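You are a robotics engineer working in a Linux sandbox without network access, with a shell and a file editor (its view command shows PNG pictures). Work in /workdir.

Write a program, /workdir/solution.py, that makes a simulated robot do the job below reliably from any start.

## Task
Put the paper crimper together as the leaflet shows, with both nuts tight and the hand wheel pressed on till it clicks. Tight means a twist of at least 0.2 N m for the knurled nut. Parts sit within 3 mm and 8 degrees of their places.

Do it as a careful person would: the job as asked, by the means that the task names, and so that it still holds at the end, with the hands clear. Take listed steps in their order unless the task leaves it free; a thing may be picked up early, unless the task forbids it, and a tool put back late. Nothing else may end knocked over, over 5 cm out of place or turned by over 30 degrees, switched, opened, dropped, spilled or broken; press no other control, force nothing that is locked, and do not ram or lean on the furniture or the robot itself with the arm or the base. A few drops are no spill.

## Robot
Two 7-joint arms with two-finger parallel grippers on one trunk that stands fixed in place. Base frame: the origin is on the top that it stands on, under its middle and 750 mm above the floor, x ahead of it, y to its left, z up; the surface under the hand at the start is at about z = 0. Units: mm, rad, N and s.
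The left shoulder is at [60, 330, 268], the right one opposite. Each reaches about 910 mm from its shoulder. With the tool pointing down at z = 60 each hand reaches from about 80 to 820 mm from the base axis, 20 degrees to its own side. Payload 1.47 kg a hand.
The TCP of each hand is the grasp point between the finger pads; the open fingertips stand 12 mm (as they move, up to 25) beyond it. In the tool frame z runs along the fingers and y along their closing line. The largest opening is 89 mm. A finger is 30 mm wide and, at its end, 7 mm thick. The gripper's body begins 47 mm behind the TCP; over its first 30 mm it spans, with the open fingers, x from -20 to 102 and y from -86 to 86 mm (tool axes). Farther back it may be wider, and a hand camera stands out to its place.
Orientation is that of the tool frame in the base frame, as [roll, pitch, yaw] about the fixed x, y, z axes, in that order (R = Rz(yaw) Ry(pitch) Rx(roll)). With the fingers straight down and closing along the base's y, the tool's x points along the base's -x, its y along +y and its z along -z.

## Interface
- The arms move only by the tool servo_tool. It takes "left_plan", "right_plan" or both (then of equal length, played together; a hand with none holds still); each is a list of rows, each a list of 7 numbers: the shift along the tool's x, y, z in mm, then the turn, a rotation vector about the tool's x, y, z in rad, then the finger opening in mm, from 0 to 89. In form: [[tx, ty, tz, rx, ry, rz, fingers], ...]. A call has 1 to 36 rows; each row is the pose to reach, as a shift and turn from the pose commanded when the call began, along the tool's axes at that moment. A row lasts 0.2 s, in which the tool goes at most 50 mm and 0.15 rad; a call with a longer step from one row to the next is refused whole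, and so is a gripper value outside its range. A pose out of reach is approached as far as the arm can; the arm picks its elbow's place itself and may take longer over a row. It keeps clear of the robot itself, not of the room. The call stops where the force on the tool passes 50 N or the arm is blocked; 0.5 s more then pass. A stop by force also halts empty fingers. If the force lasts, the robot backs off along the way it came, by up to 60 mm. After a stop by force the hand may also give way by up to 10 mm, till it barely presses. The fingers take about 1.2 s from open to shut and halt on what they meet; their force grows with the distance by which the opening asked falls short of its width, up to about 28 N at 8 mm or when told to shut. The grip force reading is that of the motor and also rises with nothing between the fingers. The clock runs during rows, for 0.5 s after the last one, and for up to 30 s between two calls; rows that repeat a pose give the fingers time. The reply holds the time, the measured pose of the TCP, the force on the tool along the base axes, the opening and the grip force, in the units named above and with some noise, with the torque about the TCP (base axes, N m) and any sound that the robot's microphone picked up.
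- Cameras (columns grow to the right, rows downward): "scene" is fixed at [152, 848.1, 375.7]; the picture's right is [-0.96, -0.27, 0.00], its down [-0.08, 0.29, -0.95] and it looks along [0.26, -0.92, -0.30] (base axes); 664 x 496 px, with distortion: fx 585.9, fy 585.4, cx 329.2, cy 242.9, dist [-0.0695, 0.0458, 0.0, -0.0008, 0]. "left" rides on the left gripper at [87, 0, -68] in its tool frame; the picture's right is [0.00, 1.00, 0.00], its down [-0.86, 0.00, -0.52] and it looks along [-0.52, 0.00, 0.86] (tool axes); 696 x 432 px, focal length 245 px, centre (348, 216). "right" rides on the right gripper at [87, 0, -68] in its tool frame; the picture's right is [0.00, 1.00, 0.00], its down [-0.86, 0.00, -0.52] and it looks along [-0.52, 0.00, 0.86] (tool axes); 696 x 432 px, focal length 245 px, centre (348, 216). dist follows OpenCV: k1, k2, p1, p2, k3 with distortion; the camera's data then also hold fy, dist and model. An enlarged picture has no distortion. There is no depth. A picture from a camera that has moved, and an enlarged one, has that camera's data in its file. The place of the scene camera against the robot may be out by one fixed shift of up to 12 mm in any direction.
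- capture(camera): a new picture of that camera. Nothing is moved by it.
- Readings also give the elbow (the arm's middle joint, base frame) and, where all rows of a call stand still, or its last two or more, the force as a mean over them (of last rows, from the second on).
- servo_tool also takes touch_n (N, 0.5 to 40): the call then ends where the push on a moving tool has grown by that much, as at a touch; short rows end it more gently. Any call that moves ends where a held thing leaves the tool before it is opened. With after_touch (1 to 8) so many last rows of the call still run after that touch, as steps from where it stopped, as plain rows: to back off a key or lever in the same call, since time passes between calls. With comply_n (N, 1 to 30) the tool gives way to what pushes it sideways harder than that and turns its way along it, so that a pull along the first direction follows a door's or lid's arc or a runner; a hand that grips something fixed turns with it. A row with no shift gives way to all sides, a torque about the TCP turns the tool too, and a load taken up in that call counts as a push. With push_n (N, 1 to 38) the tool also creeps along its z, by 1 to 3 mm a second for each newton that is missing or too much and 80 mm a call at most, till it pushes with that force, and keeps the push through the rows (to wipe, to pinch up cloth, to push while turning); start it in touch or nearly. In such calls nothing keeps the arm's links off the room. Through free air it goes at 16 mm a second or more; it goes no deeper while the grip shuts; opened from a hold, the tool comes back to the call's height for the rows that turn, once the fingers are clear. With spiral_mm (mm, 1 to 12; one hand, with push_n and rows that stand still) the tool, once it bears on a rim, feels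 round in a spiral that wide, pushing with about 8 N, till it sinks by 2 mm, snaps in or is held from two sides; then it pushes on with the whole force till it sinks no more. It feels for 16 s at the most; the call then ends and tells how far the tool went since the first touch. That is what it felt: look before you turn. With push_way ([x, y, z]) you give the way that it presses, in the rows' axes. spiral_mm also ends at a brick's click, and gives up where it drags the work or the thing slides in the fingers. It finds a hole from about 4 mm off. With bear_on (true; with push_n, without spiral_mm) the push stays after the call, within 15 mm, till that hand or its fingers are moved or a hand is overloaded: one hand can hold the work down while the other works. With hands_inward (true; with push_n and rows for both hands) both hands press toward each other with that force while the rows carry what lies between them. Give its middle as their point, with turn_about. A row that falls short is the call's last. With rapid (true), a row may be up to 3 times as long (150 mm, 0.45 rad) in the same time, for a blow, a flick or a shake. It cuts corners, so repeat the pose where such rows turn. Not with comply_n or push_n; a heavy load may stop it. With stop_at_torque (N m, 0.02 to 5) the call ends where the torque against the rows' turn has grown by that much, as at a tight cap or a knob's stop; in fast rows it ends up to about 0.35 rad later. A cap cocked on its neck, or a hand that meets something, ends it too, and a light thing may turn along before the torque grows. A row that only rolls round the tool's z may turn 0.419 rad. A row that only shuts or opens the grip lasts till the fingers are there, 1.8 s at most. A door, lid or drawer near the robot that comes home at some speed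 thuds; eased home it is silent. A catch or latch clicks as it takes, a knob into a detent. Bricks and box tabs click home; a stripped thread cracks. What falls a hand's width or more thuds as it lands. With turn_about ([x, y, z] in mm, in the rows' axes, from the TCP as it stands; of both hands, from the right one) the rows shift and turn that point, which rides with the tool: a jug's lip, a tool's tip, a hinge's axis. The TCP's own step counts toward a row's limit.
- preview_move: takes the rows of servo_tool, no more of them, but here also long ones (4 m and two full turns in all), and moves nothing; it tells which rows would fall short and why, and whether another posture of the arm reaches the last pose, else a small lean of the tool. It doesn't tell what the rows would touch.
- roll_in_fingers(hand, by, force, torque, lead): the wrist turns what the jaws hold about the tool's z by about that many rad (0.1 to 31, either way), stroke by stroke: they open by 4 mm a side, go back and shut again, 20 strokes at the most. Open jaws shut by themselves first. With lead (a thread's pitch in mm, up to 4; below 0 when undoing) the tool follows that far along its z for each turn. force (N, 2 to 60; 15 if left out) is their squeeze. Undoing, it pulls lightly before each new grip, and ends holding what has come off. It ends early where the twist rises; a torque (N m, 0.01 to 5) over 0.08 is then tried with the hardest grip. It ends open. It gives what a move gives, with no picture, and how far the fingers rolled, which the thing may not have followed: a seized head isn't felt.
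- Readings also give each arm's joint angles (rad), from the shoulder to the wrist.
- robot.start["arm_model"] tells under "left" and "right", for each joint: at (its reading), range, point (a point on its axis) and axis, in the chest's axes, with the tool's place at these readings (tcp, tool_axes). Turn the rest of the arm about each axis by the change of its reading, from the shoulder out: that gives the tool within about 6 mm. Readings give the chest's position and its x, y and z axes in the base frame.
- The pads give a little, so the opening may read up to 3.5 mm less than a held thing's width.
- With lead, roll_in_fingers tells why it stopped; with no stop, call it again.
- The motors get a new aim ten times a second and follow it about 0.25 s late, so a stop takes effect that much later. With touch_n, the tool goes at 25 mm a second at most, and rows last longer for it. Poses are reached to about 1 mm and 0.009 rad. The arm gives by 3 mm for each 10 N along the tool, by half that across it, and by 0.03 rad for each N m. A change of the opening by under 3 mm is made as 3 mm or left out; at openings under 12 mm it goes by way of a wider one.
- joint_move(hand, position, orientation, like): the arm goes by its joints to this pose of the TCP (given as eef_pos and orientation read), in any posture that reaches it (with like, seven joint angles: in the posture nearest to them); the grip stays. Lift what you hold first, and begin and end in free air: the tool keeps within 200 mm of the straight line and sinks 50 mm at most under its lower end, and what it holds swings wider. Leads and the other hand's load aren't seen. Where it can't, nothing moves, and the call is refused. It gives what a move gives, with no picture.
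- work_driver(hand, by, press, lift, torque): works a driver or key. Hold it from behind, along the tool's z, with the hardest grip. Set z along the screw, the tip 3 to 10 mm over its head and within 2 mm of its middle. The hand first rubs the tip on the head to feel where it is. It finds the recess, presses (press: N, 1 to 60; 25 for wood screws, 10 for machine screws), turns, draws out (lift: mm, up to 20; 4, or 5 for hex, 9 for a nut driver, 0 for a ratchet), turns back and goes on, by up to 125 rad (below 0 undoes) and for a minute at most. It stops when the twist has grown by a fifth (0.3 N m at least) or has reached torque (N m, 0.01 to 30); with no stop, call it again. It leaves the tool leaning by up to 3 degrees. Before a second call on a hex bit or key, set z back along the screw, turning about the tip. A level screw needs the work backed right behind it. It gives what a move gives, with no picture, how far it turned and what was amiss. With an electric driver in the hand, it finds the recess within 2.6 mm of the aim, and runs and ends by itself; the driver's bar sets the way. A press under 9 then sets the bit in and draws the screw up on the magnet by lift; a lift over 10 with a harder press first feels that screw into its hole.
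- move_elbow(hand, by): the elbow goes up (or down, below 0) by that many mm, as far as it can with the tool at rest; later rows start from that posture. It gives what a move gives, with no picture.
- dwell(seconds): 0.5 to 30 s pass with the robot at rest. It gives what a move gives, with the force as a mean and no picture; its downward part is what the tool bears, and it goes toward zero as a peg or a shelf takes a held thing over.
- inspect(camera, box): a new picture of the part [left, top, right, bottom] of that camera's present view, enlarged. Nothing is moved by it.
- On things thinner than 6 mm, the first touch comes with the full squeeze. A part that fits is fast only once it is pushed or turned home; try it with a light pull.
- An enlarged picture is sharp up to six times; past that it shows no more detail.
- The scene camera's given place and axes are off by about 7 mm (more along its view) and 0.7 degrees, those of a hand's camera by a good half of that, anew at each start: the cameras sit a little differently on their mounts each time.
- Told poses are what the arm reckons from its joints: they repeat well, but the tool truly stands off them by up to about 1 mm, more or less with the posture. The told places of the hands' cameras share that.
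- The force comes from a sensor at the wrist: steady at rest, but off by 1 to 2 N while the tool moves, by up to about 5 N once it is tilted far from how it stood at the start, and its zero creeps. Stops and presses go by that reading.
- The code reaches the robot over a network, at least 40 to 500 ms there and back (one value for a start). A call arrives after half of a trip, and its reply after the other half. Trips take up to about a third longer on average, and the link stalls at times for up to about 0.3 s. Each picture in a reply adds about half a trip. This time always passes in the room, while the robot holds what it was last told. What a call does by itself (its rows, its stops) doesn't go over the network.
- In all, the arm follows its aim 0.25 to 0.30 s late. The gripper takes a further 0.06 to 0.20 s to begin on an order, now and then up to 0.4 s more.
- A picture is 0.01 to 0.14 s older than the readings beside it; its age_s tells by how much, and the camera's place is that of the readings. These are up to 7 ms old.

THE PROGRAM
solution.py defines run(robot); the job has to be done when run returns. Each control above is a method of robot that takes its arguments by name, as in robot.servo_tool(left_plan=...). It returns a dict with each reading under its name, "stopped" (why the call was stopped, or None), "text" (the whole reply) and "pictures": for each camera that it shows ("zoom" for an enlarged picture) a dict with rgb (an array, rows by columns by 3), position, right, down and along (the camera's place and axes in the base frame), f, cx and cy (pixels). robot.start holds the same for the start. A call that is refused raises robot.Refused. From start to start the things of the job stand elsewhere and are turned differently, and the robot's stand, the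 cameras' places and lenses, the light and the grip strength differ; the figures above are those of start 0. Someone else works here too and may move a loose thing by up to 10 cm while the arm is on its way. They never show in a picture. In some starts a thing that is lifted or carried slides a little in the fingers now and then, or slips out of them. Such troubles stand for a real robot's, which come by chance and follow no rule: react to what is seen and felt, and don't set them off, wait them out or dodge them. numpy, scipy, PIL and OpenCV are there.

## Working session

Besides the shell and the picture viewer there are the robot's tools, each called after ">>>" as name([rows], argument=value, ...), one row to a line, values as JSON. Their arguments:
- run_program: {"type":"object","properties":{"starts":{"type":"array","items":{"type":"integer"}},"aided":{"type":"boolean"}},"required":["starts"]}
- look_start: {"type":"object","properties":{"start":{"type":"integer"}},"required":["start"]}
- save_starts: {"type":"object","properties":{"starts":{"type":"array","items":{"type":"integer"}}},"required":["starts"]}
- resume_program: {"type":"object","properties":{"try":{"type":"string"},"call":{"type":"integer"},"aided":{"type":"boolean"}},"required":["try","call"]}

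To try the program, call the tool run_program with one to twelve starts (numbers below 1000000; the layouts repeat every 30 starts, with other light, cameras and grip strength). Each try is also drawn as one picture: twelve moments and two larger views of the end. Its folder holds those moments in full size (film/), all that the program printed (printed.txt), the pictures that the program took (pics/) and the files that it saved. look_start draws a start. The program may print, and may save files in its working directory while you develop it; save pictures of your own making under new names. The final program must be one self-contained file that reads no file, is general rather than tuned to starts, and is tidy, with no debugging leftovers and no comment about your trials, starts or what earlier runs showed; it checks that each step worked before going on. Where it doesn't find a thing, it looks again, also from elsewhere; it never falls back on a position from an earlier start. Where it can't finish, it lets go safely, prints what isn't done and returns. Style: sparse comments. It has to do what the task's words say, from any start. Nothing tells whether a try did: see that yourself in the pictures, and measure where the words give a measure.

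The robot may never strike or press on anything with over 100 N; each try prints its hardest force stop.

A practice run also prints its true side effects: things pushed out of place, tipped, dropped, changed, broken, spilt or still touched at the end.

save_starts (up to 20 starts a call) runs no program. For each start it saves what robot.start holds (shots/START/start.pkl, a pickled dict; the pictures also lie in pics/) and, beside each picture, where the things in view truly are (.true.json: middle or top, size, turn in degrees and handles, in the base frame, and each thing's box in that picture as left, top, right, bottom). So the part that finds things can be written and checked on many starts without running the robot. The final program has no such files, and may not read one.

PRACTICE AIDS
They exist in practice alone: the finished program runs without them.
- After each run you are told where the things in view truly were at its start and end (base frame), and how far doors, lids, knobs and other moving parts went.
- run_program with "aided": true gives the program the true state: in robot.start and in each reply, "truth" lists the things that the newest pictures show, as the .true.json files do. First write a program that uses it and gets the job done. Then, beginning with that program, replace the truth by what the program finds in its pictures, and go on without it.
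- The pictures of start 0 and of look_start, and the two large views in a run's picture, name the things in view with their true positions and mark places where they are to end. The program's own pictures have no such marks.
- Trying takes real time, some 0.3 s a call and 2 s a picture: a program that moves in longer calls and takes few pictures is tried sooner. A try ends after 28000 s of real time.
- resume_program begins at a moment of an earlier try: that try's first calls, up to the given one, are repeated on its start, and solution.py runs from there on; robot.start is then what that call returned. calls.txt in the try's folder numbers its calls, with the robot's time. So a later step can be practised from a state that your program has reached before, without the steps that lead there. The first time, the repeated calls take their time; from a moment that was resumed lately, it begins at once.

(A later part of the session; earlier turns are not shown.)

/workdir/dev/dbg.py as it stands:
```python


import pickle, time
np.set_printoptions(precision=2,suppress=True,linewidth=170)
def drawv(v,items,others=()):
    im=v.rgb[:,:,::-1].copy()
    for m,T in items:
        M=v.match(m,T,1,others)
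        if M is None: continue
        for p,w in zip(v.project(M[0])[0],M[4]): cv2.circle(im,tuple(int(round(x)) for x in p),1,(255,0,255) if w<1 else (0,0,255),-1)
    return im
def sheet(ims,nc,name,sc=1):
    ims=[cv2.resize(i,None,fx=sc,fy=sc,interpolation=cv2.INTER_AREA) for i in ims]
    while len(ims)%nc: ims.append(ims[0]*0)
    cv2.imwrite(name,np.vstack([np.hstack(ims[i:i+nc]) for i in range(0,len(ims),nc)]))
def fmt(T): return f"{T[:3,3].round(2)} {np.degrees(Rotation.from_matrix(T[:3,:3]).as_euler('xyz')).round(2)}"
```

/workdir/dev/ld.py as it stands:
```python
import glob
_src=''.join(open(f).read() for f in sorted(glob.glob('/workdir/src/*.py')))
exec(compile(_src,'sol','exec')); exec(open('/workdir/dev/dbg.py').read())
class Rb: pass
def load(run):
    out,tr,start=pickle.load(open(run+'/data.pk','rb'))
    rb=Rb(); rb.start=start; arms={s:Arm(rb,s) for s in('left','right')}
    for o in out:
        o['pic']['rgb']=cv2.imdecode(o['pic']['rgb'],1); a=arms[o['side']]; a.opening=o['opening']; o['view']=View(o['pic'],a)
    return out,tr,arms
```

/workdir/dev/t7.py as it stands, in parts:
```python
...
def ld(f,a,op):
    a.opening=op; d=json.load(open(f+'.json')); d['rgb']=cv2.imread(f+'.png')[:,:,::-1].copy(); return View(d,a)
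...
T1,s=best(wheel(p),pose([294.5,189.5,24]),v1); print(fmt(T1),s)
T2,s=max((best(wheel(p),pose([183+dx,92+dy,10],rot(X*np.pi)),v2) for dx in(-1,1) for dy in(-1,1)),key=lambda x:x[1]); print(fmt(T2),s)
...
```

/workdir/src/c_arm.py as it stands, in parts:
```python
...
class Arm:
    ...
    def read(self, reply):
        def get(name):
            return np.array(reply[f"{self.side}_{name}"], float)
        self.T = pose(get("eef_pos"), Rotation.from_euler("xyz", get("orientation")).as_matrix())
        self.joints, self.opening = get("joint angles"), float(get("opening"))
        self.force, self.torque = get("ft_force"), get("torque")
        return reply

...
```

View /tmp/s.png

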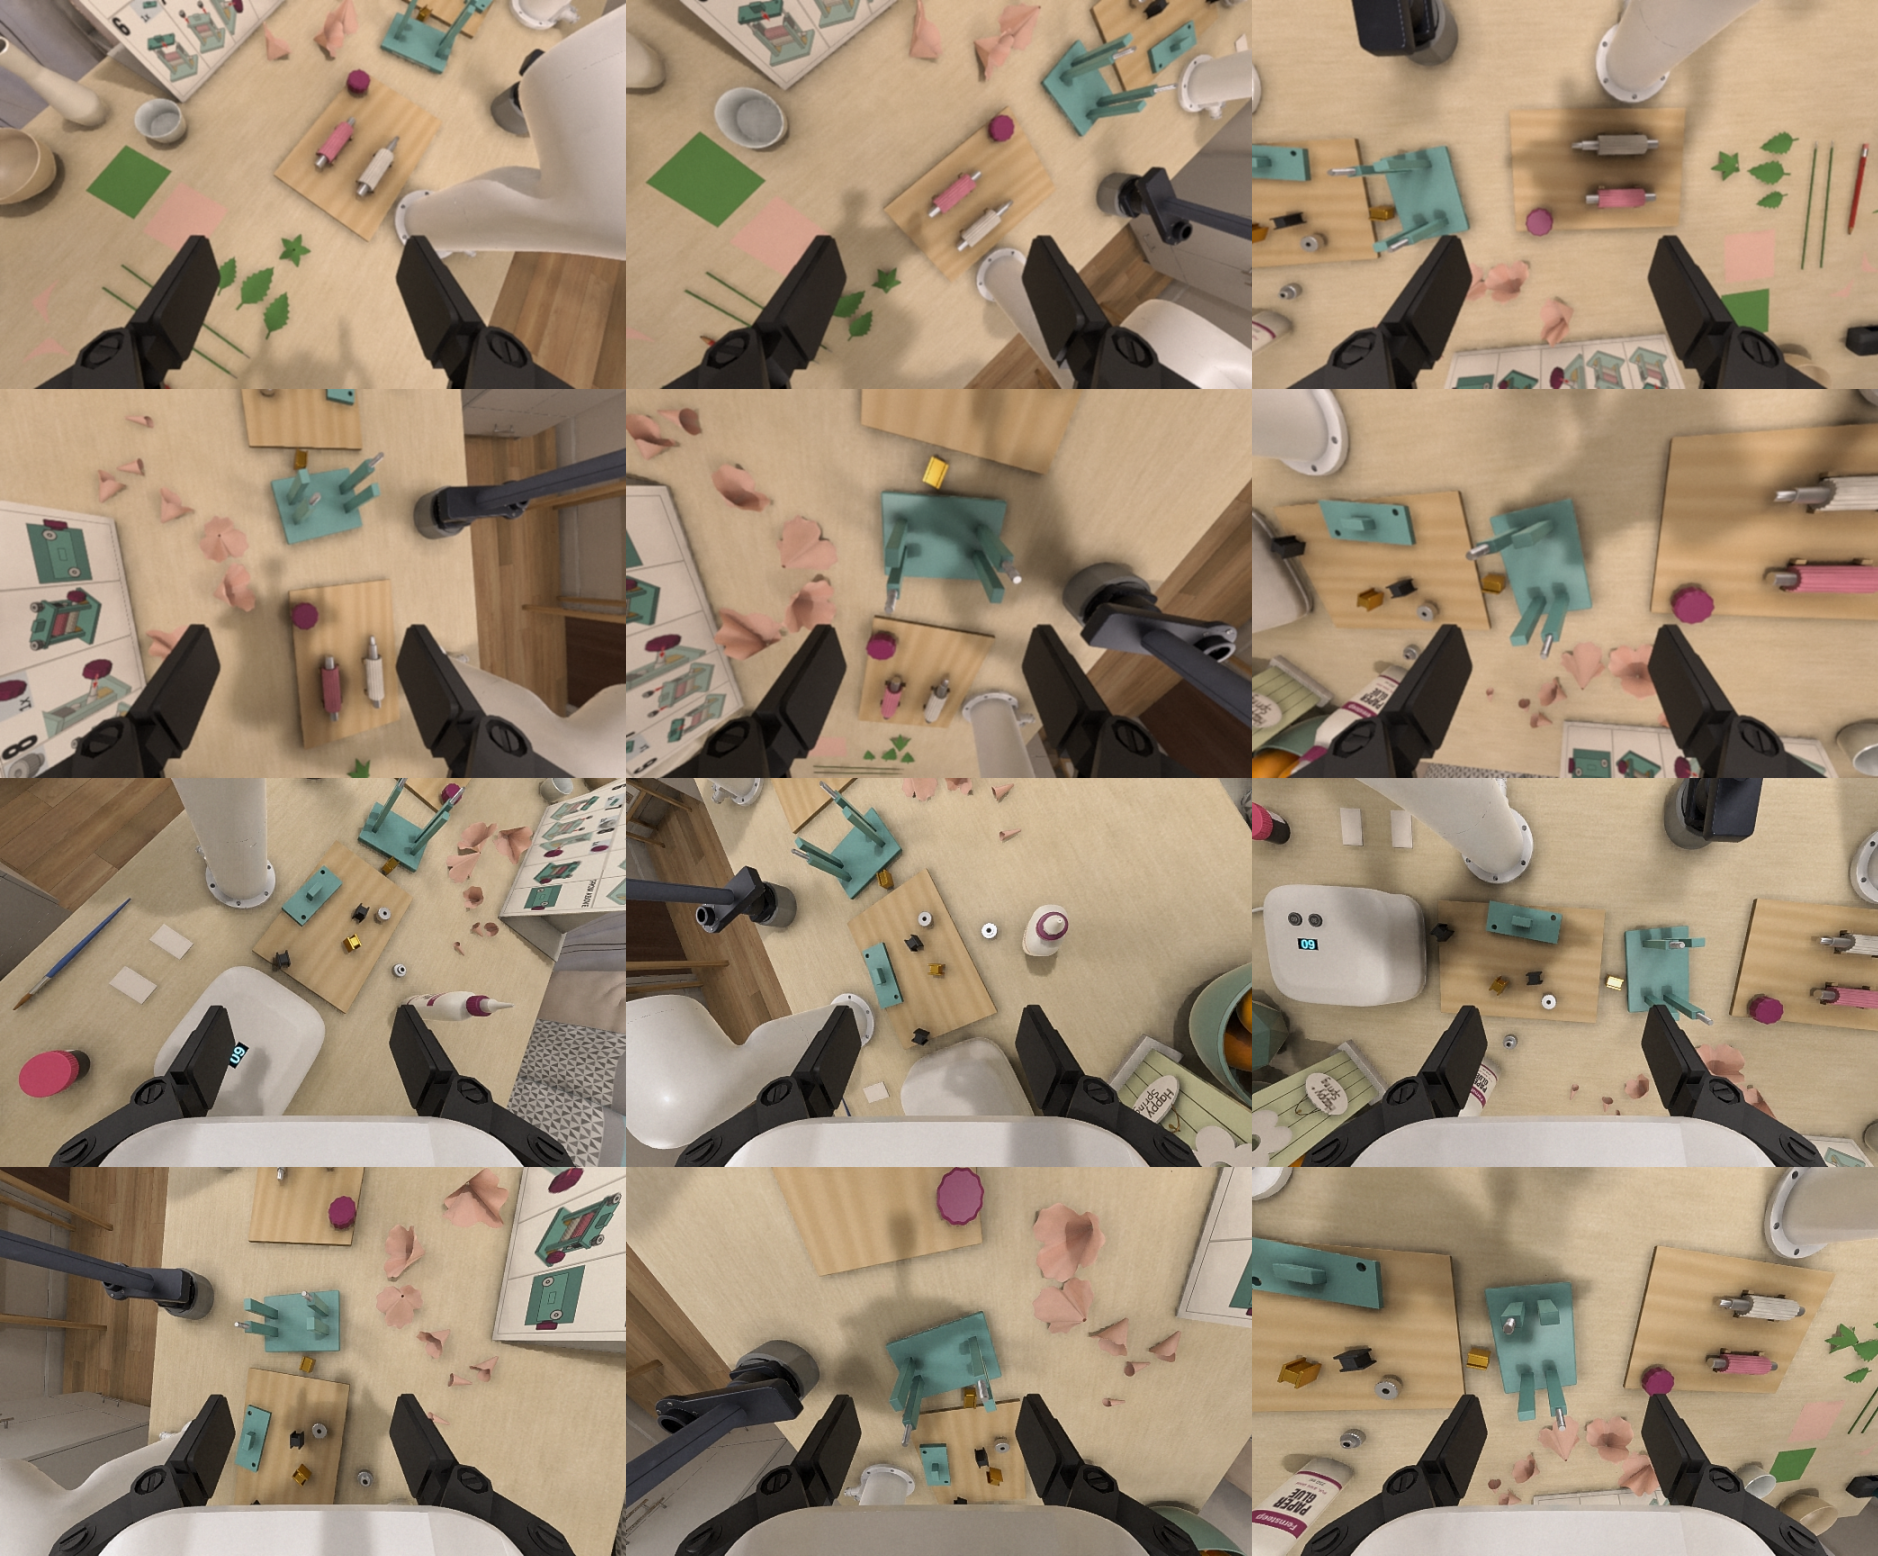

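```bash
cd /workdir && cat > /tmp/a.py <<'EOF'
exec(open('/workdir/dev/ld.py').read())
out,tr,arms=load('runs/022_start37')
for t in tr[:11]: print(t)
sheet([o['pic']['rgb'][:,:,::-1] for o in out if o['tag'][0] in('part',)],7,'/tmp/s.png',.4)
EOF
python3 /tmp/a.py
```

```text
{'name': 'crimper frame', 'centre': [295.0, 4.0, 70.0], 'size': [150.0, 110.0, 139.0], 'yaw': -107.0, 'tilt': 0, 'foot_top_z': [0.0, 139.0]}
{'name': 'bearing block', 'centre': [195.0, -324.0, 22.0], 'size': [20.0, 26.0, 26.0], 'yaw': 63.0, 'tilt': 0, 'foot_top_z': [9.0, 35.0]}
{'name': 'pressure block', 'centre': [295.0, -233.0, 22.0], 'size': [20.0, 26.0, 26.0], 'yaw': 90.0, 'tilt': 0, 'foot_top_z': [9.0, 35.0]}
{'name': 'bearing block', 'centre': [249.0, -320.0, 22.0], 'size': [20.0, 26.0, 26.0], 'yaw': -81.0, 'tilt': 0, 'foot_top_z': [9.0, 35.0]}
{'name': 'pressure block', 'centre': [321.0, -114.0, 10.0], 'size': [20.0, 26.0, 26.0], 'yaw': -144.0, 'tilt': 90, 'foot_top_z': [0.0, 20.0]}
{'name': 'drive roller', 'centre': [211.0, 300.0, 23.0], 'size': [29.0, 29.0, 142.0], 'yaw': -180.0, 'tilt': 90, 'foot_top_z': [8.0, 39.0]}
{'name': 'top roller', 'centre': [301.0, 311.0, 23.0], 'size': [29.0, 29.0, 120.0], 'yaw': -180.0, 'tilt': 90, 'foot_top_z': [8.0, 39.0]}
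{'name': 'bridge plate', 'centre': [188.0, -124.0, 20.0], 'size': [128.0, 52.0, 28.0], 'yaw': 180.0, 'tilt': 15, 'foot_top_z': [0.0, 41.0]}
{'name': 'knurled nut', 'centre': [304.0, -392.0, 19.0], 'size': [27.0, 27.0, 19.0], 'yaw': 113.0, 'tilt': 0, 'foot_top_z': [9.0, 28.0]}
{'name': 'knurled nut', 'centre': [387.0, -398.0, 13.0], 'size': [27.0, 27.0, 19.0], 'yaw': -90.0, 'tilt': 90, 'foot_top_z': [-3.0, 30.0]}
{'name': 'hand wheel', 'centre': [183.0, 179.0, 22.0], 'size': [46.0, 46.0, 25.0], 'yaw': -97.0, 'tilt': 0, 'foot_top_z': [9.0, 34.0]}
```

View /tmp/s.png

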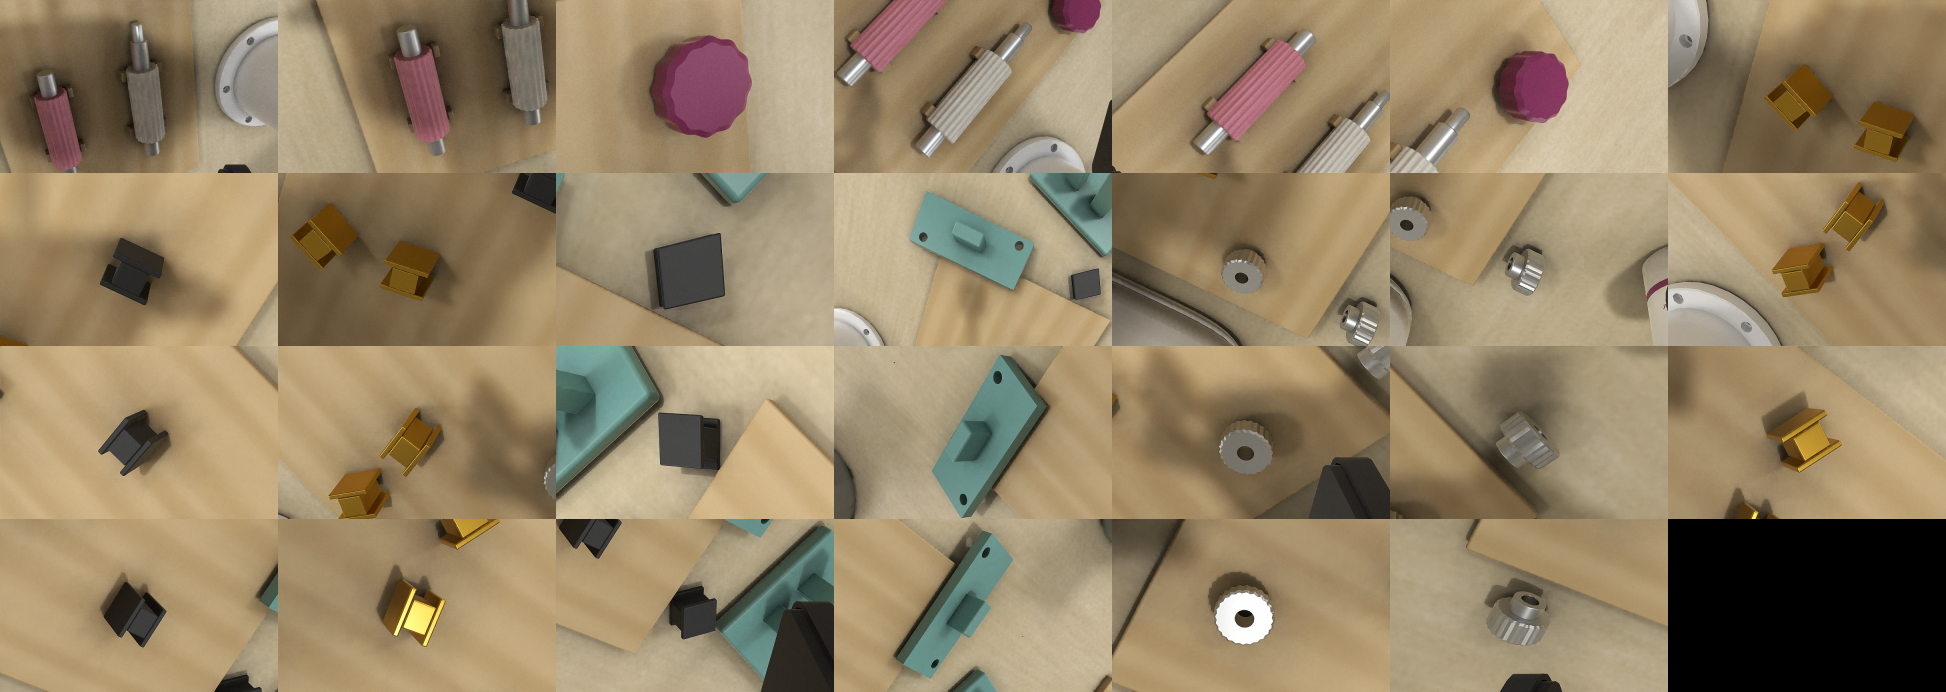

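>>> run_program(starts=[31,34,35,36,40,41,43,48,50,52], aided=true)

```text
start 31: the program ran to its end; ended at 49 s after 71 calls; force stops 0; side effects: none; picture: runs/023_start31/film.png
truly, at the start (base frame, mm): crimper frame middle [228.0, -21.0, 70.0], turned 40.0 degrees; bearing block middle [273.0, -346.0, 22.0], turned 7.0 degrees; pressure block middle [347.0, -305.0, 22.0], turned 86.0 degrees; bearing block middle [388.0, -380.0, 10.0], turned -19.0 degrees; pressure block middle [343.0, -170.0, 22.0], turned -140.0 degrees; drive roller middle [201.0, 311.0, 23.0], turned 175.0 degrees; top roller middle [291.0, 315.0, 23.0], turned 175.0 degrees; bridge plate middle [192.0, -234.0, 23.0], turned 40.0 degrees; knurled nut middle [218.0, -399.0, 19.0], turned -154.0 degrees; knurled nut middle [354.0, -426.0, 19.0], turned -178.0 degrees; hand wheel middle [298.0, 147.0, 22.0], turned 47.0 degrees; glue nozzle middle [480.0, -345.0, 169.0], turned to 120.0 degrees (shut 0.0, open 120.0); glue bottle collar middle [480.0, -345.0, 150.0], turned -128.0 degrees; wide three-petal cone middle [432.0, 97.0, 18.0], its own corners [[397.0, 130.0, 16.0], [405.0, 57.0, 9.0], [423.0, 57.0, 30.0], [458.0, 103.0, 3.0]], 49% lying open; narrow three-petal cone middle [429.0, 14.0, 27.0], its own corners [[403.0, 43.0, 2.0], [417.0, -24.0, 2.0], [454.0, -14.0, 2.0], [460.0, 41.0, 1.0]], 67% lying open; glue bottle middle [480.0, -345.0, 78.0], turned -128.0 degrees
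truly, at the end (base frame, mm): crimper frame middle [228.0, -21.0, 70.0], turned 40.0 degrees; bearing block middle [273.0, -346.0, 22.0], turned 7.0 degrees; pressure block middle [347.0, -305.0, 22.0], turned 86.0 degrees; bearing block middle [388.0, -380.0, 10.0], turned -19.0 degrees; pressure block middle [343.0, -170.0, 22.0], turned -140.0 degrees; drive roller middle [201.0, 311.0, 23.0], turned 175.0 degrees; top roller middle [291.0, 315.0, 23.0], turned 175.0 degrees; bridge plate middle [192.0, -234.0, 23.0], turned 40.0 degrees; knurled nut middle [218.0, -399.0, 19.0], turned -154.0 degrees; knurled nut middle [354.0, -426.0, 19.0], turned -178.0 degrees; hand wheel middle [298.0, 147.0, 22.0], turned 47.0 degrees; glue bottle collar middle [480.0, -345.0, 150.0], turned -128.0 degrees; parts board middle [262.0, -285.0, 5.0], turned -90.0 degrees; glue bottle middle [480.0, -345.0, 78.0], turned -128.0 degrees; nail lamp middle [249.0, -564.0, 50.0], turned -90.0 degrees; paper calyx middle [238.0, 501.0, 17.0], its own corners [[217.0, 522.0, 0.0], [212.0, 487.0, 0.0], [244.0, 472.0, 0.0], [252.0, 528.0, 0.0]], 100% lying open
truly, parts that move: glue nozzle turns from 0 (shut) to 120 (open) degrees: 120 at the start, 120 to 120 on the way, 120 at the end; thirty second key slides from 0 (shut) to 2 (open) mm: -0 at the start, -0 to -0 on the way, -0 at the end; sixty second key slides from 0 (shut) to 2 (open) mm: -0 at the start, -0 to -0 on the way, -0 at the end

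start 34: the program ran to its end; ended at 57 s after 71 calls; force stops 0; side effects: none; picture: runs/023_start34/film.png
truly, at the start (base frame, mm): crimper frame middle [315.0, 27.0, 70.0], turned -77.0 degrees; bearing block middle [381.0, -276.0, 10.0], turned -123.0 degrees; pressure block middle [294.0, -217.0, 22.0], turned 151.0 degrees; bearing block middle [183.0, -247.0, 22.0], turned -68.0 degrees; pressure block middle [344.0, -314.0, 22.0], turned 12.0 degrees; drive roller middle [204.0, 316.0, 23.0], turned -171.0 degrees; top roller middle [291.0, 340.0, 23.0], turned -171.0 degrees; bridge plate middle [343.0, -148.0, 23.0], turned -174.0 degrees; knurled nut middle [268.0, -423.0, 19.0], turned -165.0 degrees; knurled nut middle [345.0, -397.0, 19.0], turned 66.0 degrees; hand wheel middle [354.0, 230.0, 22.0], turned -31.0 degrees; glue nozzle middle [480.0, -345.0, 169.0], turned to 120.0 degrees (shut 0.0, open 120.0); glue bottle collar middle [480.0, -345.0, 150.0], turned -128.0 degrees; glue bottle middle [480.0, -345.0, 78.0], turned -128.0 degrees; paper bud middle [520.0, -169.0, 4.0], its own corners [[504.0, -158.0, 5.0], [502.0, -172.0, 5.0], [535.0, -175.0, 2.0], [536.0, -171.0, 2.0]], 100% lying open; wide three-petal cone middle [432.0, 96.0, 18.0], its own corners [[397.0, 130.0, 16.0], [405.0, 57.0, 9.0], [423.0, 57.0, 30.0], [458.0, 102.0, 3.0]], 49% lying open
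truly, at the end (base frame, mm): crimper frame middle [315.0, 27.0, 70.0], turned -77.0 degrees; bearing block middle [381.0, -276.0, 10.0], turned -123.0 degrees; pressure block middle [294.0, -217.0, 22.0], turned 151.0 degrees; bearing block middle [183.0, -247.0, 22.0], turned -68.0 degrees; pressure block middle [344.0, -314.0, 22.0], turned 12.0 degrees; drive roller middle [204.0, 316.0, 23.0], turned -171.0 degrees; top roller middle [291.0, 340.0, 23.0], turned -171.0 degrees; bridge plate middle [343.0, -148.0, 23.0], turned -174.0 degrees; knurled nut middle [268.0, -423.0, 19.0], turned -165.0 degrees; knurled nut middle [345.0, -397.0, 19.0], turned 66.0 degrees; hand wheel middle [354.0, 230.0, 22.0], turned -31.0 degrees; glue nozzle middle [480.0, -345.0, 169.0], turned to 120.0 degrees (shut 0.0, open 120.0); glue bottle collar middle [480.0, -345.0, 150.0], turned -128.0 degrees; parts board middle [262.0, -285.0, 5.0], turned -90.0 degrees; glue bottle middle [480.0, -345.0, 78.0], turned -128.0 degrees; nail lamp middle [248.0, -564.0, 50.0], turned -90.0 degrees
truly, parts that move: glue nozzle turns from 0 (shut) to 120 (open) degrees: 120 at the start, 120 to 120 on the way, 120 at the end

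start 35: the program ran to its end; ended at 56 s after 71 calls; force stops 0; side effects: none; picture: runs/023_start35/film.png
truly, at the start (base frame, mm): crimper frame middle [260.0, -38.0, 70.0], turned -26.0 degrees; bearing block middle [309.0, -272.0, 22.0], turned 124.0 degrees; pressure block middle [199.0, -327.0, 22.0], turned -177.0 degrees; bearing block middle [391.0, -381.0, 10.0], turned -122.0 degrees; pressure block middle [280.0, -418.0, 22.0], turned 119.0 degrees; drive roller middle [208.0, 297.0, 23.0], turned -176.0 degrees; top roller middle [297.0, 315.0, 23.0], turned -176.0 degrees; bridge plate middle [240.0, -215.0, 23.0], turned -88.0 degrees; knurled nut middle [250.0, -311.0, 19.0], turned 76.0 degrees; knurled nut middle [232.0, -394.0, 19.0], turned 38.0 degrees; hand wheel middle [332.0, 184.0, 22.0], turned -109.0 degrees; sixty second key middle [207.0, -589.0, 99.0], slid to -0.0 (shut 0.0, open 2.0); thirty second key middle [207.0, -559.0, 99.0], slid to -0.0 (shut 0.0, open 2.0); rose bouquet middle [427.0, -811.0, 145.0], turned -90.0 degrees; nail lamp middle [249.0, -564.0, 50.0], turned -90.0 degrees; faceted vase middle [428.0, -812.0, 86.0], turned -90.0 degrees
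truly, at the end (base frame, mm): crimper frame middle [260.0, -38.0, 70.0], turned -26.0 degrees; bearing block middle [309.0, -272.0, 22.0], turned 124.0 degrees; pressure block middle [199.0, -327.0, 22.0], turned -177.0 degrees; bearing block middle [391.0, -381.0, 10.0], turned -122.0 degrees; pressure block middle [280.0, -418.0, 22.0], turned 119.0 degrees; drive roller middle [208.0, 297.0, 23.0], turned -176.0 degrees; top roller middle [297.0, 315.0, 23.0], turned -176.0 degrees; bridge plate middle [240.0, -215.0, 23.0], turned -88.0 degrees; knurled nut middle [250.0, -311.0, 19.0], turned 76.0 degrees; knurled nut middle [232.0, -394.0, 19.0], turned 38.0 degrees; hand wheel middle [332.0, 184.0, 22.0], turned -109.0 degrees; glue nozzle middle [480.0, -345.0, 169.0], turned to 120.0 degrees (shut 0.0, open 120.0); glue bottle collar middle [480.0, -345.0, 150.0], turned -128.0 degrees; parts board middle [262.0, -285.0, 5.0], turned -90.0 degrees; thirty second key middle [207.0, -559.0, 99.0], slid to -0.0 (shut 0.0, open 2.0); glue bottle middle [480.0, -345.0, 78.0], turned -128.0 degrees
truly, parts that move: sixty second key slides from 0 (shut) to 2 (open) mm: -0 at the start, -0 to -0 on the way, -0 at the end; thirty second key slides from 0 (shut) to 2 (open) mm: -0 at the start, -0 to -0 on the way, -0 at the end; glue nozzle turns from 0 (shut) to 120 (open) degrees: 120 at the start, 120 to 120 on the way, 120 at the end

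start 36: the program ran to its end; ended at 55 s after 71 calls; force stops 0; side effects: none; picture: runs/023_start36/film.png
truly, at the start (base frame, mm): crimper frame middle [259.0, -7.0, 70.0], turned -74.0 degrees; bearing block middle [274.0, -343.0, 22.0], turned -16.0 degrees; pressure block middle [354.0, -282.0, 22.0], turned -82.0 degrees; bearing block middle [384.0, -375.0, 10.0], turned 108.0 degrees; pressure block middle [208.0, -395.0, 22.0], turned -28.0 degrees; drive roller middle [210.0, 314.0, 23.0], turned -172.0 degrees; top roller middle [297.0, 337.0, 23.0], turned -172.0 degrees; bridge plate middle [240.0, -215.0, 23.0], turned -88.0 degrees; knurled nut middle [325.0, -420.0, 19.0], turned 50.0 degrees; knurled nut middle [188.0, -343.0, 19.0], turned 131.0 degrees; hand wheel middle [196.0, 170.0, 22.0], turned 113.0 degrees; sixty second key middle [207.0, -589.0, 99.0], slid to -0.0 (shut 0.0, open 2.0); rose bouquet middle [427.0, -811.0, 145.0], turned -90.0 degrees; thirty second key middle [207.0, -559.0, 99.0], slid to -0.0 (shut 0.0, open 2.0); nail lamp middle [248.0, -564.0, 50.0], turned -90.0 degrees; faceted vase middle [428.0, -812.0, 86.0], turned -90.0 degrees
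truly, at the end (base frame, mm): crimper frame middle [259.0, -7.0, 70.0], turned -74.0 degrees; bearing block middle [274.0, -343.0, 22.0], turned -16.0 degrees; pressure block middle [354.0, -282.0, 22.0], turned -82.0 degrees; bearing block middle [384.0, -375.0, 10.0], turned 108.0 degrees; pressure block middle [208.0, -395.0, 22.0], turned -28.0 degrees; drive roller middle [210.0, 314.0, 23.0], turned -172.0 degrees; top roller middle [297.0, 337.0, 23.0], turned -172.0 degrees; bridge plate middle [240.0, -215.0, 23.0], turned -88.0 degrees; knurled nut middle [325.0, -420.0, 19.0], turned 50.0 degrees; knurled nut middle [188.0, -343.0, 19.0], turned 131.0 degrees; hand wheel middle [196.0, 170.0, 22.0], turned 113.0 degrees; glue nozzle middle [480.0, -345.0, 169.0], turned to 120.0 degrees (shut 0.0, open 120.0); glue bottle collar middle [480.0, -345.0, 150.0], turned -128.0 degrees; parts board middle [262.0, -285.0, 5.0], turned -90.0 degrees; thirty second key middle [207.0, -559.0, 99.0], slid to -0.0 (shut 0.0, open 2.0); glue bottle middle [480.0, -345.0, 78.0], turned -128.0 degrees
truly, parts that move: sixty second key slides from 0 (shut) to 2 (open) mm: -0 at the start, -0 to -0 on the way, -0 at the end; thirty second key slides from 0 (shut) to 2 (open) mm: -0 at the start, -0 to -0 on the way, -0 at the end; glue nozzle turns from 0 (shut) to 120 (open) degrees: 120 at the start, 120 to 120 on the way, 120 at the end

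start 40: the program ran to its end; ended at 51 s after 71 calls; force stops 0; side effects: none; picture: runs/023_start40/film.png
truly, at the start (base frame, mm): crimper frame middle [260.0, -27.0, 70.0], turned -96.0 degrees; bearing block middle [380.0, -309.0, 13.0], turned 72.0 degrees; pressure block middle [377.0, -206.0, 17.0], turned -77.0 degrees; bearing block middle [297.0, -226.0, 22.0], turned -93.0 degrees; pressure block middle [358.0, -333.0, 22.0], turned -128.0 degrees; drive roller middle [184.0, 315.0, 23.0], turned 179.0 degrees; top roller middle [274.0, 325.0, 23.0], turned 179.0 degrees; bridge plate middle [182.0, -207.0, 23.0], turned 143.0 degrees; knurled nut middle [308.0, -171.0, 19.0], turned -145.0 degrees; knurled nut middle [315.0, -276.0, 19.0], turned 75.0 degrees; hand wheel middle [295.0, 140.0, 22.0], turned -40.0 degrees; glue nozzle middle [480.0, -345.0, 169.0], turned to 120.0 degrees (shut 0.0, open 120.0); glue bottle collar middle [480.0, -345.0, 150.0], turned -128.0 degrees; wide three-petal cone middle [432.0, 96.0, 18.0], its own corners [[397.0, 130.0, 16.0], [405.0, 57.0, 9.0], [423.0, 57.0, 30.0], [458.0, 102.0, 3.0]], 49% lying open; narrow three-petal cone middle [429.0, 14.0, 27.0], its own corners [[403.0, 43.0, 2.0], [417.0, -24.0, 2.0], [454.0, -14.0, 2.0], [460.0, 41.0, 1.0]], 67% lying open; glue bottle middle [480.0, -345.0, 78.0], turned -128.0 degrees
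truly, at the end (base frame, mm): crimper frame middle [260.0, -27.0, 70.0], turned -96.0 degrees; bearing block middle [380.0, -309.0, 13.0], turned 72.0 degrees; pressure block middle [377.0, -206.0, 17.0], turned -77.0 degrees; bearing block middle [297.0, -226.0, 22.0], turned -93.0 degrees; pressure block middle [358.0, -333.0, 22.0], turned -128.0 degrees; drive roller middle [184.0, 315.0, 23.0], turned 179.0 degrees; top roller middle [274.0, 325.0, 23.0], turned 179.0 degrees; bridge plate middle [182.0, -207.0, 23.0], turned 143.0 degrees; knurled nut middle [308.0, -171.0, 19.0], turned -145.0 degrees; knurled nut middle [315.0, -276.0, 19.0], turned 75.0 degrees; hand wheel middle [295.0, 140.0, 22.0], turned -40.0 degrees; glue bottle collar middle [480.0, -345.0, 150.0], turned -128.0 degrees; parts board middle [257.0, -289.0, 5.0], turned -89.0 degrees; glue bottle middle [480.0, -345.0, 78.0], turned -128.0 degrees; nail lamp middle [248.0, -564.0, 50.0], turned -90.0 degrees; paper calyx middle [239.0, 501.0, 17.0], its own corners [[217.0, 522.0, 0.0], [212.0, 487.0, 0.0], [244.0, 472.0, 0.0], [252.0, 528.0, 0.0]], 100% lying open
truly, parts that move: glue nozzle turns from 0 (shut) to 120 (open) degrees: 120 at the start, 120 to 120 on the way, 120 at the end; thirty second key slides from 0 (shut) to 2 (open) mm: -0 at the start, -0 to -0 on the way, -0 at the end

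start 41: the program ran to its end; ended at 50 s after 71 calls; force stops 0; side effects: none; picture: runs/023_start41/film.png
truly, at the start (base frame, mm): crimper frame middle [299.0, -5.0, 70.0], turned -121.0 degrees; bearing block middle [200.0, -331.0, 22.0], turned -152.0 degrees; pressure block middle [377.0, -268.0, 18.0], turned -122.0 degrees; bearing block middle [388.0, -382.0, 10.0], turned -139.0 degrees; pressure block middle [362.0, -330.0, 22.0], turned 66.0 degrees; drive roller middle [199.0, 304.0, 23.0], turned -177.0 degrees; top roller middle [288.0, 320.0, 23.0], turned -177.0 degrees; bridge plate middle [209.0, -209.0, 23.0], turned 150.0 degrees; knurled nut middle [244.0, -341.0, 19.0], turned -97.0 degrees; knurled nut middle [308.0, -298.0, 19.0], turned -167.0 degrees; hand wheel middle [226.0, 135.0, 22.0], turned 104.0 degrees; glue nozzle middle [480.0, -345.0, 169.0], turned to 120.0 degrees (shut 0.0, open 120.0); glue bottle collar middle [480.0, -345.0, 150.0], turned -128.0 degrees; glue bottle middle [480.0, -345.0, 78.0], turned -128.0 degrees; parts board middle [262.0, -279.0, 5.0], turned -88.0 degrees; paper bud middle [520.0, -169.0, 4.0], its own corners [[504.0, -158.0, 5.0], [502.0, -172.0, 5.0], [535.0, -175.0, 2.0], [536.0, -171.0, 2.0]], 100% lying open
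truly, at the end (base frame, mm): crimper frame middle [299.0, -5.0, 70.0], turned -121.0 degrees; bearing block middle [200.0, -331.0, 22.0], turned -152.0 degrees; pressure block middle [377.0, -268.0, 18.0], turned -122.0 degrees; bearing block middle [388.0, -382.0, 10.0], turned -139.0 degrees; pressure block middle [362.0, -330.0, 22.0], turned 66.0 degrees; drive roller middle [199.0, 304.0, 23.0], turned -177.0 degrees; top roller middle [288.0, 320.0, 23.0], turned -177.0 degrees; bridge plate middle [209.0, -209.0, 23.0], turned 150.0 degrees; knurled nut middle [244.0, -341.0, 19.0], turned -97.0 degrees; knurled nut middle [308.0, -298.0, 19.0], turned -167.0 degrees; hand wheel middle [226.0, 135.0, 22.0], turned 104.0 degrees; glue nozzle middle [480.0, -345.0, 169.0], turned to 120.0 degrees (shut 0.0, open 120.0); glue bottle collar middle [480.0, -345.0, 150.0], turned -128.0 degrees; parts board middle [262.0, -279.0, 5.0], turned -88.0 degrees; thirty second key middle [207.0, -559.0, 99.0], slid to -0.0 (shut 0.0, open 2.0); glue bottle middle [480.0, -345.0, 78.0], turned -128.0 degrees
truly, parts that move: glue nozzle turns from 0 (shut) to 120 (open) degrees: 120 at the start, 120 to 120 on the way, 120 at the end; thirty second key slides from 0 (shut) to 2 (open) mm: -0 at the start, -0 to -0 on the way, -0 at the end

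start 43: the program ran to its end; ended at 82 s after 71 calls; force stops 0; side effects: none; picture: runs/023_start43/film.png
truly, at the start (base frame, mm): crimper frame middle [215.0, -19.0, 70.0], turned 167.0 degrees; bearing block middle [391.0, -209.0, 10.0], turned 179.0 degrees; pressure block middle [210.0, -431.0, 22.0], turned 70.0 degrees; bearing block middle [248.0, -312.0, 22.0], turned -14.0 degrees; pressure block middle [354.0, -116.0, 10.0], turned -38.0 degrees; drive roller middle [201.0, 316.0, 23.0], turned -178.0 degrees; top roller middle [290.0, 330.0, 23.0], turned -178.0 degrees; bridge plate middle [190.0, -184.0, 23.0], turned 150.0 degrees; knurled nut middle [207.0, -325.0, 19.0], turned -3.0 degrees; knurled nut middle [294.0, -352.0, 19.0], turned -122.0 degrees; hand wheel middle [196.0, 170.0, 22.0], turned 40.0 degrees; glue nozzle middle [480.0, -345.0, 169.0], turned to 120.0 degrees (shut 0.0, open 120.0); glue bottle collar middle [480.0, -345.0, 150.0], turned -128.0 degrees; glue bottle middle [480.0, -345.0, 78.0], turned -128.0 degrees; wide three-petal cone middle [432.0, 97.0, 18.0], its own corners [[397.0, 130.0, 16.0], [405.0, 57.0, 9.0], [423.0, 57.0, 30.0], [458.0, 103.0, 3.0]], 49% lying open; narrow three-petal cone middle [429.0, 14.0, 27.0], its own corners [[403.0, 43.0, 2.0], [417.0, -24.0, 2.0], [454.0, -14.0, 2.0], [460.0, 41.0, 1.0]], 67% lying open
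truly, at the end (base frame, mm): crimper frame middle [215.0, -19.0, 70.0], turned 167.0 degrees; bearing block middle [391.0, -209.0, 10.0], turned 179.0 degrees; pressure block middle [210.0, -431.0, 22.0], turned 70.0 degrees; bearing block middle [248.0, -312.0, 22.0], turned -14.0 degrees; pressure block middle [354.0, -116.0, 10.0], turned -38.0 degrees; drive roller middle [201.0, 316.0, 23.0], turned -178.0 degrees; top roller middle [290.0, 330.0, 23.0], turned -178.0 degrees; bridge plate middle [190.0, -184.0, 23.0], turned 150.0 degrees; knurled nut middle [207.0, -325.0, 19.0], turned -3.0 degrees; knurled nut middle [294.0, -352.0, 19.0], turned -122.0 degrees; hand wheel middle [196.0, 170.0, 22.0], turned 40.0 degrees; glue nozzle middle [480.0, -345.0, 169.0], turned to 120.0 degrees (shut 0.0, open 120.0); glue bottle collar middle [480.0, -345.0, 150.0], turned -128.0 degrees; parts board middle [262.0, -285.0, 5.0], turned -90.0 degrees; thirty second key middle [207.0, -559.0, 99.0], slid to -0.0 (shut 0.0, open 2.0); glue bottle middle [480.0, -345.0, 78.0], turned -128.0 degrees
truly, parts that move: glue nozzle turns from 0 (shut) to 120 (open) degrees: 120 at the start, 120 to 120 on the way, 120 at the end; thirty second key slides from 0 (shut) to 2 (open) mm: -0 at the start, -0 to -0 on the way, -0 at the end; sixty second key slides from 0 (shut) to 2 (open) mm: -0 at the start, -0 to -0 on the way, -0 at the end

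start 48: the program ran to its end; ended at 62 s after 71 calls; force stops 0; side effects: none; picture: runs/023_start48/film.png
truly, at the start (base frame, mm): crimper frame middle [242.0, -22.0, 70.0], turned -92.0 degrees; bearing block middle [264.0, -116.0, 10.0], turned 164.0 degrees; pressure block middle [250.0, -205.0, 22.0], turned -94.0 degrees; bearing block middle [391.0, -420.0, 13.0], turned 60.0 degrees; pressure block middle [185.0, -157.0, 22.0], turned -160.0 degrees; drive roller middle [210.0, 304.0, 23.0], turned -177.0 degrees; top roller middle [300.0, 320.0, 23.0], turned -177.0 degrees; bridge plate middle [183.0, -347.0, 23.0], turned 100.0 degrees; knurled nut middle [295.0, -126.0, 12.0], turned -132.0 degrees; knurled nut middle [286.0, -327.0, 19.0], turned -42.0 degrees; hand wheel middle [223.0, 182.0, 22.0], turned -2.0 degrees; glue nozzle middle [480.0, -345.0, 169.0], turned to 120.0 degrees (shut 0.0, open 120.0); glue bottle collar middle [480.0, -345.0, 150.0], turned -128.0 degrees; glue bottle middle [480.0, -345.0, 78.0], turned -128.0 degrees; wide three-petal cone middle [432.0, 96.0, 18.0], its own corners [[397.0, 130.0, 16.0], [405.0, 57.0, 9.0], [423.0, 57.0, 30.0], [458.0, 102.0, 3.0]], 49% lying open; paper bud middle [520.0, -169.0, 4.0], its own corners [[504.0, -158.0, 5.0], [502.0, -172.0, 5.0], [535.0, -175.0, 2.0], [536.0, -171.0, 2.0]], 100% lying open
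truly, at the end (base frame, mm): crimper frame middle [242.0, -22.0, 70.0], turned -92.0 degrees; bearing block middle [264.0, -116.0, 10.0], turned 164.0 degrees; pressure block middle [250.0, -205.0, 22.0], turned -94.0 degrees; bearing block middle [391.0, -420.0, 13.0], turned 60.0 degrees; pressure block middle [185.0, -157.0, 22.0], turned -160.0 degrees; drive roller middle [210.0, 304.0, 23.0], turned -177.0 degrees; top roller middle [300.0, 320.0, 23.0], turned -177.0 degrees; bridge plate middle [183.0, -347.0, 23.0], turned 100.0 degrees; knurled nut middle [295.0, -126.0, 12.0], turned -132.0 degrees; knurled nut middle [286.0, -327.0, 19.0], turned -42.0 degrees; hand wheel middle [223.0, 182.0, 22.0], turned -2.0 degrees; glue nozzle middle [480.0, -345.0, 169.0], turned to 120.0 degrees (shut 0.0, open 120.0); glue bottle collar middle [480.0, -345.0, 150.0], turned -128.0 degrees; parts board middle [262.0, -285.0, 5.0], turned -90.0 degrees; thirty second key middle [207.0, -559.0, 99.0], slid to -0.0 (shut 0.0, open 2.0); glue bottle middle [480.0, -345.0, 78.0], turned -128.0 degrees
truly, parts that move: glue nozzle turns from 0 (shut) to 120 (open) degrees: 120 at the start, 120 to 120 on the way, 120 at the end; thirty second key slides from 0 (shut) to 2 (open) mm: -0 at the start, -0 to -0 on the way, -0 at the end

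start 50: the program ran to its end; ended at 49 s after 71 calls; force stops 0; side effects: none; picture: runs/023_start50/film.png
truly, at the start (base frame, mm): crimper frame middle [219.0, -27.0, 70.0], turned 55.0 degrees; bearing block middle [230.0, -323.0, 22.0], turned 111.0 degrees; pressure block middle [361.0, -279.0, 22.0], turned -18.0 degrees; bearing block middle [281.0, -310.0, 22.0], turned -153.0 degrees; pressure block middle [242.0, -431.0, 22.0], turned 119.0 degrees; drive roller middle [204.0, 314.0, 23.0], turned 178.0 degrees; top roller middle [294.0, 321.0, 23.0], turned 178.0 degrees; bridge plate middle [240.0, -215.0, 23.0], turned -88.0 degrees; knurled nut middle [181.0, -292.0, 19.0], turned -116.0 degrees; knurled nut middle [383.0, -152.0, 13.0], turned -75.0 degrees; hand wheel middle [273.0, 121.0, 14.0], turned -48.0 degrees; rose bouquet middle [427.0, -811.0, 145.0], turned -90.0 degrees; sixty second key middle [207.0, -589.0, 99.0], slid to -0.0 (shut 0.0, open 2.0); thirty second key middle [207.0, -559.0, 99.0], slid to -0.0 (shut 0.0, open 2.0); nail lamp middle [249.0, -564.0, 50.0], turned -90.0 degrees; wide three-petal cone middle [432.0, 97.0, 18.0], its own corners [[397.0, 130.0, 16.0], [405.0, 57.0, 9.0], [423.0, 57.0, 30.0], [458.0, 103.0, 3.0]], 49% lying open
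truly, at the end (base frame, mm): crimper frame middle [219.0, -27.0, 70.0], turned 55.0 degrees; bearing block middle [230.0, -323.0, 22.0], turned 111.0 degrees; pressure block middle [361.0, -279.0, 22.0], turned -18.0 degrees; bearing block middle [281.0, -310.0, 22.0], turned -153.0 degrees; pressure block middle [242.0, -431.0, 22.0], turned 119.0 degrees; drive roller middle [204.0, 314.0, 23.0], turned 178.0 degrees; top roller middle [294.0, 321.0, 23.0], turned 178.0 degrees; bridge plate middle [240.0, -215.0, 23.0], turned -88.0 degrees; knurled nut middle [181.0, -292.0, 19.0], turned -116.0 degrees; knurled nut middle [383.0, -152.0, 13.0], turned -75.0 degrees; hand wheel middle [273.0, 121.0, 14.0], turned -48.0 degrees; glue nozzle middle [480.0, -345.0, 169.0], turned to 120.0 degrees (shut 0.0, open 120.0); glue bottle collar middle [480.0, -345.0, 150.0], turned -128.0 degrees; parts board middle [262.0, -285.0, 5.0], turned -90.0 degrees; glue bottle middle [480.0, -345.0, 78.0], turned -128.0 degrees; nail lamp middle [249.0, -564.0, 50.0], turned -90.0 degrees
truly, parts that move: sixty second key slides from 0 (shut) to 2 (open) mm: -0 at the start, -0 to -0 on the way, -0 at the end; thirty second key slides from 0 (shut) to 2 (open) mm: -0 at the start, -0 to -0 on the way, -0 at the end; glue nozzle turns from 0 (shut) to 120 (open) degrees: 120 at the start, 120 to 120 on the way, 120 at the end

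start 52: the program ran to its end; ended at 73 s after 71 calls; force stops 0; side effects: none; picture: runs/023_start52/film.png
truly, at the start (base frame, mm): crimper frame middle [308.0, 4.0, 70.0], turned -85.0 degrees; bearing block middle [391.0, -413.0, 10.0], turned -143.0 degrees; pressure block middle [312.0, -327.0, 22.0], turned 50.0 degrees; bearing block middle [363.0, -193.0, 22.0], turned -66.0 degrees; pressure block middle [317.0, -417.0, 22.0], turned -144.0 degrees; drive roller middle [193.0, 317.0, 23.0], turned 176.0 degrees; top roller middle [283.0, 322.0, 23.0], turned 176.0 degrees; bridge plate middle [253.0, -129.0, 22.0], turned 14.0 degrees; knurled nut middle [359.0, -333.0, 19.0], turned -84.0 degrees; knurled nut middle [192.0, -347.0, 19.0], turned -137.0 degrees; hand wheel middle [274.0, 185.0, 22.0], turned -176.0 degrees; glue nozzle middle [480.0, -345.0, 169.0], turned to 120.0 degrees (shut 0.0, open 120.0); glue bottle collar middle [480.0, -345.0, 150.0], turned -128.0 degrees; wide three-petal cone middle [432.0, 96.0, 18.0], its own corners [[397.0, 130.0, 16.0], [405.0, 57.0, 9.0], [423.0, 57.0, 30.0], [458.0, 102.0, 3.0]], 49% lying open; flattened three-petal cone middle [509.0, 186.0, 12.0], its own corners [[501.0, 207.0, 1.0], [474.0, 158.0, 0.0], [560.0, 142.0, 5.0], [505.0, 208.0, 3.0]], 62% lying open; leaflet middle [668.0, 180.0, 133.0], turned -90.0 degrees
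truly, at the end (base frame, mm): crimper frame middle [308.0, 4.0, 70.0], turned -85.0 degrees; bearing block middle [391.0, -413.0, 10.0], turned -143.0 degrees; pressure block middle [312.0, -327.0, 22.0], turned 50.0 degrees; bearing block middle [363.0, -193.0, 22.0], turned -66.0 degrees; pressure block middle [317.0, -417.0, 22.0], turned -144.0 degrees; drive roller middle [193.0, 317.0, 23.0], turned 176.0 degrees; top roller middle [283.0, 322.0, 23.0], turned 176.0 degrees; bridge plate middle [253.0, -129.0, 22.0], turned 14.0 degrees; knurled nut middle [359.0, -333.0, 19.0], turned -84.0 degrees; knurled nut middle [192.0, -347.0, 19.0], turned -137.0 degrees; hand wheel middle [274.0, 185.0, 22.0], turned -176.0 degrees; glue bottle collar middle [480.0, -345.0, 150.0], turned -128.0 degrees; parts board middle [262.0, -285.0, 5.0], turned -90.0 degrees; glue bottle middle [480.0, -345.0, 78.0], turned -128.0 degrees; nail lamp middle [248.0, -564.0, 50.0], turned -90.0 degrees; paper calyx middle [239.0, 501.0, 17.0], its own corners [[217.0, 522.0, 0.0], [212.0, 487.0, 0.0], [244.0, 472.0, 0.0], [252.0, 528.0, 0.0]], 100% lying open
truly, parts that move: glue nozzle turns from 0 (shut) to 120 (open) degrees: 120 at the start, 120 to 120 on the way, 120 at the end; thirty second key slides from 0 (shut) to 2 (open) mm: -0 at the start, -0 to -0 on the way, -0 at the end; sixty second key slides from 0 (shut) to 2 (open) mm: -0 at the start, -0 to -0 on the way, -0 at the end
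```

```bash
cd /workdir && cat > /tmp/a.py <<'EOF'
exec(open('/workdir/dev/ld.py').read())
ims=[]
for run in sorted(glob.glob('runs/02[23]_*')):
    out,tr,arms=load(run)
    for side in('left','right'):
        o=[o for o in out if o['tag']==('survey',2) and o['side']==side][0]
        ims.append(o['pic']['rgb'][:,:,::-1])
        print(run[-2:],side,[tuple(np.median(o['pic']['rgb'][:300].reshape(-1,3),0).astype(int).tolist()) for o in out if o['tag'][0] in('survey','look') and o['side']==side])
sheet(ims,6,'/tmp/s.png',.47)
EOF
python3 /tmp/a.py
```

```text
30 left [(186, 160, 133), (184, 155, 126), (197, 169, 139), (188, 155, 126), (186, 154, 125), (179, 149, 116), (200, 170, 140), (175, 148, 121)]
30 right [(167, 148, 122), (180, 160, 131), (174, 155, 127), (179, 155, 128), (188, 164, 133), (176, 153, 120), (188, 165, 142), (188, 166, 135), (148, 132, 112)]
37 left [(182, 167, 141), (172, 158, 132), (182, 167, 142), (179, 159, 134), (186, 167, 138), (152, 141, 113), (177, 161, 138), (169, 153, 127)]
37 right [(171, 155, 125), (169, 154, 124), (165, 151, 124), (179, 159, 131), (183, 163, 135), (161, 144, 112), (183, 166, 141), (176, 160, 129), (147, 135, 114)]
31 left [(143, 131, 107), (146, 132, 105), (178, 159, 130), (174, 153, 123), (178, 159, 127), (171, 153, 117), (162, 143, 117), (162, 146, 116)]
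31 right [(161, 144, 116), (173, 157, 125), (163, 149, 122), (165, 147, 119), (181, 162, 129), (156, 139, 109), (176, 157, 130), (163, 148, 116), (149, 139, 117)]
34 left [(217, 196, 160), (178, 160, 130), (196, 176, 145), (203, 180, 148), (195, 175, 145), (197, 176, 135), (208, 189, 158), (182, 163, 133)]
34 right [(189, 163, 128), (201, 173, 137), (184, 161, 128), (202, 170, 135), (215, 184, 147), (196, 167, 126), (201, 175, 144), (196, 169, 133), (190, 165, 131)]
35 left [(181, 157, 127), (198, 168, 131), (195, 168, 133), (214, 180, 141), (203, 170, 133), (175, 151, 116), (198, 168, 135), (173, 146, 114)]
35 right [(164, 152, 127), (193, 176, 146), (182, 165, 135), (188, 169, 140), (188, 167, 134), (171, 154, 122), (206, 185, 157), (198, 179, 145), (168, 156, 132)]
36 left [(167, 152, 128), (164, 148, 122), (176, 159, 133), (174, 153, 128), (197, 174, 144), (155, 140, 111), (174, 158, 133), (174, 155, 127)]
36 right [(157, 144, 117), (176, 158, 126), (155, 140, 110), (181, 160, 130), (193, 166, 131), (158, 138, 105), (180, 159, 132), (171, 151, 120), (151, 135, 112)]
40 left [(193, 171, 139), (213, 187, 150), (206, 179, 145), (207, 178, 144), (197, 170, 137), (195, 171, 131), (224, 195, 160), (204, 179, 144)]
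40 right [(199, 176, 142), (184, 164, 132), (201, 180, 146), (201, 175, 143), (200, 177, 142), (204, 179, 138), (196, 175, 149), (186, 165, 133), (171, 154, 127)]
41 left [(221, 193, 153), (240, 208, 165), (237, 206, 163), (239, 205, 161), (221, 192, 150), (214, 185, 137), (248, 213, 174), (248, 214, 171)]
41 right [(189, 171, 136), (193, 173, 140), (180, 165, 130), (190, 167, 135), (223, 199, 162), (181, 160, 121), (203, 184, 151), (197, 176, 142), (183, 166, 130)]
43 left [(201, 178, 147), (167, 148, 122), (200, 177, 147), (200, 174, 143), (198, 173, 142), (171, 150, 119), (213, 190, 159), (182, 160, 132)]
43 right [(143, 141, 123), (169, 164, 140), (143, 140, 119), (164, 158, 135), (167, 156, 128), (149, 140, 114), (160, 152, 134), (169, 163, 137), (148, 144, 122)]
48 left [(199, 199, 175), (173, 173, 152), (191, 191, 167), (184, 178, 157), (174, 169, 147), (191, 189, 159), (164, 162, 145), (197, 195, 171)]
48 right [(178, 160, 134), (203, 182, 152), (188, 169, 141), (199, 173, 146), (206, 183, 153), (183, 161, 128), (194, 172, 150), (204, 181, 150), (169, 152, 132)]
50 left [(186, 170, 138), (195, 176, 140), (205, 186, 150), (205, 181, 144), (185, 166, 132), (176, 158, 119), (185, 167, 135), (193, 173, 138)]
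50 right [(144, 133, 103), (164, 149, 114), (137, 125, 94), (166, 149, 114), (172, 149, 110), (159, 139, 103), (165, 146, 116), (179, 161, 122), (144, 130, 101)]
52 left [(194, 167, 134), (170, 143, 113), (184, 156, 124), (192, 160, 128), (198, 165, 132), (164, 140, 104), (191, 162, 132), (181, 154, 123)]
52 right [(174, 157, 128), (181, 164, 132), (163, 149, 122), (167, 150, 121), (172, 156, 127), (193, 174, 135), (189, 173, 143), (179, 162, 130), (160, 147, 123)]
```

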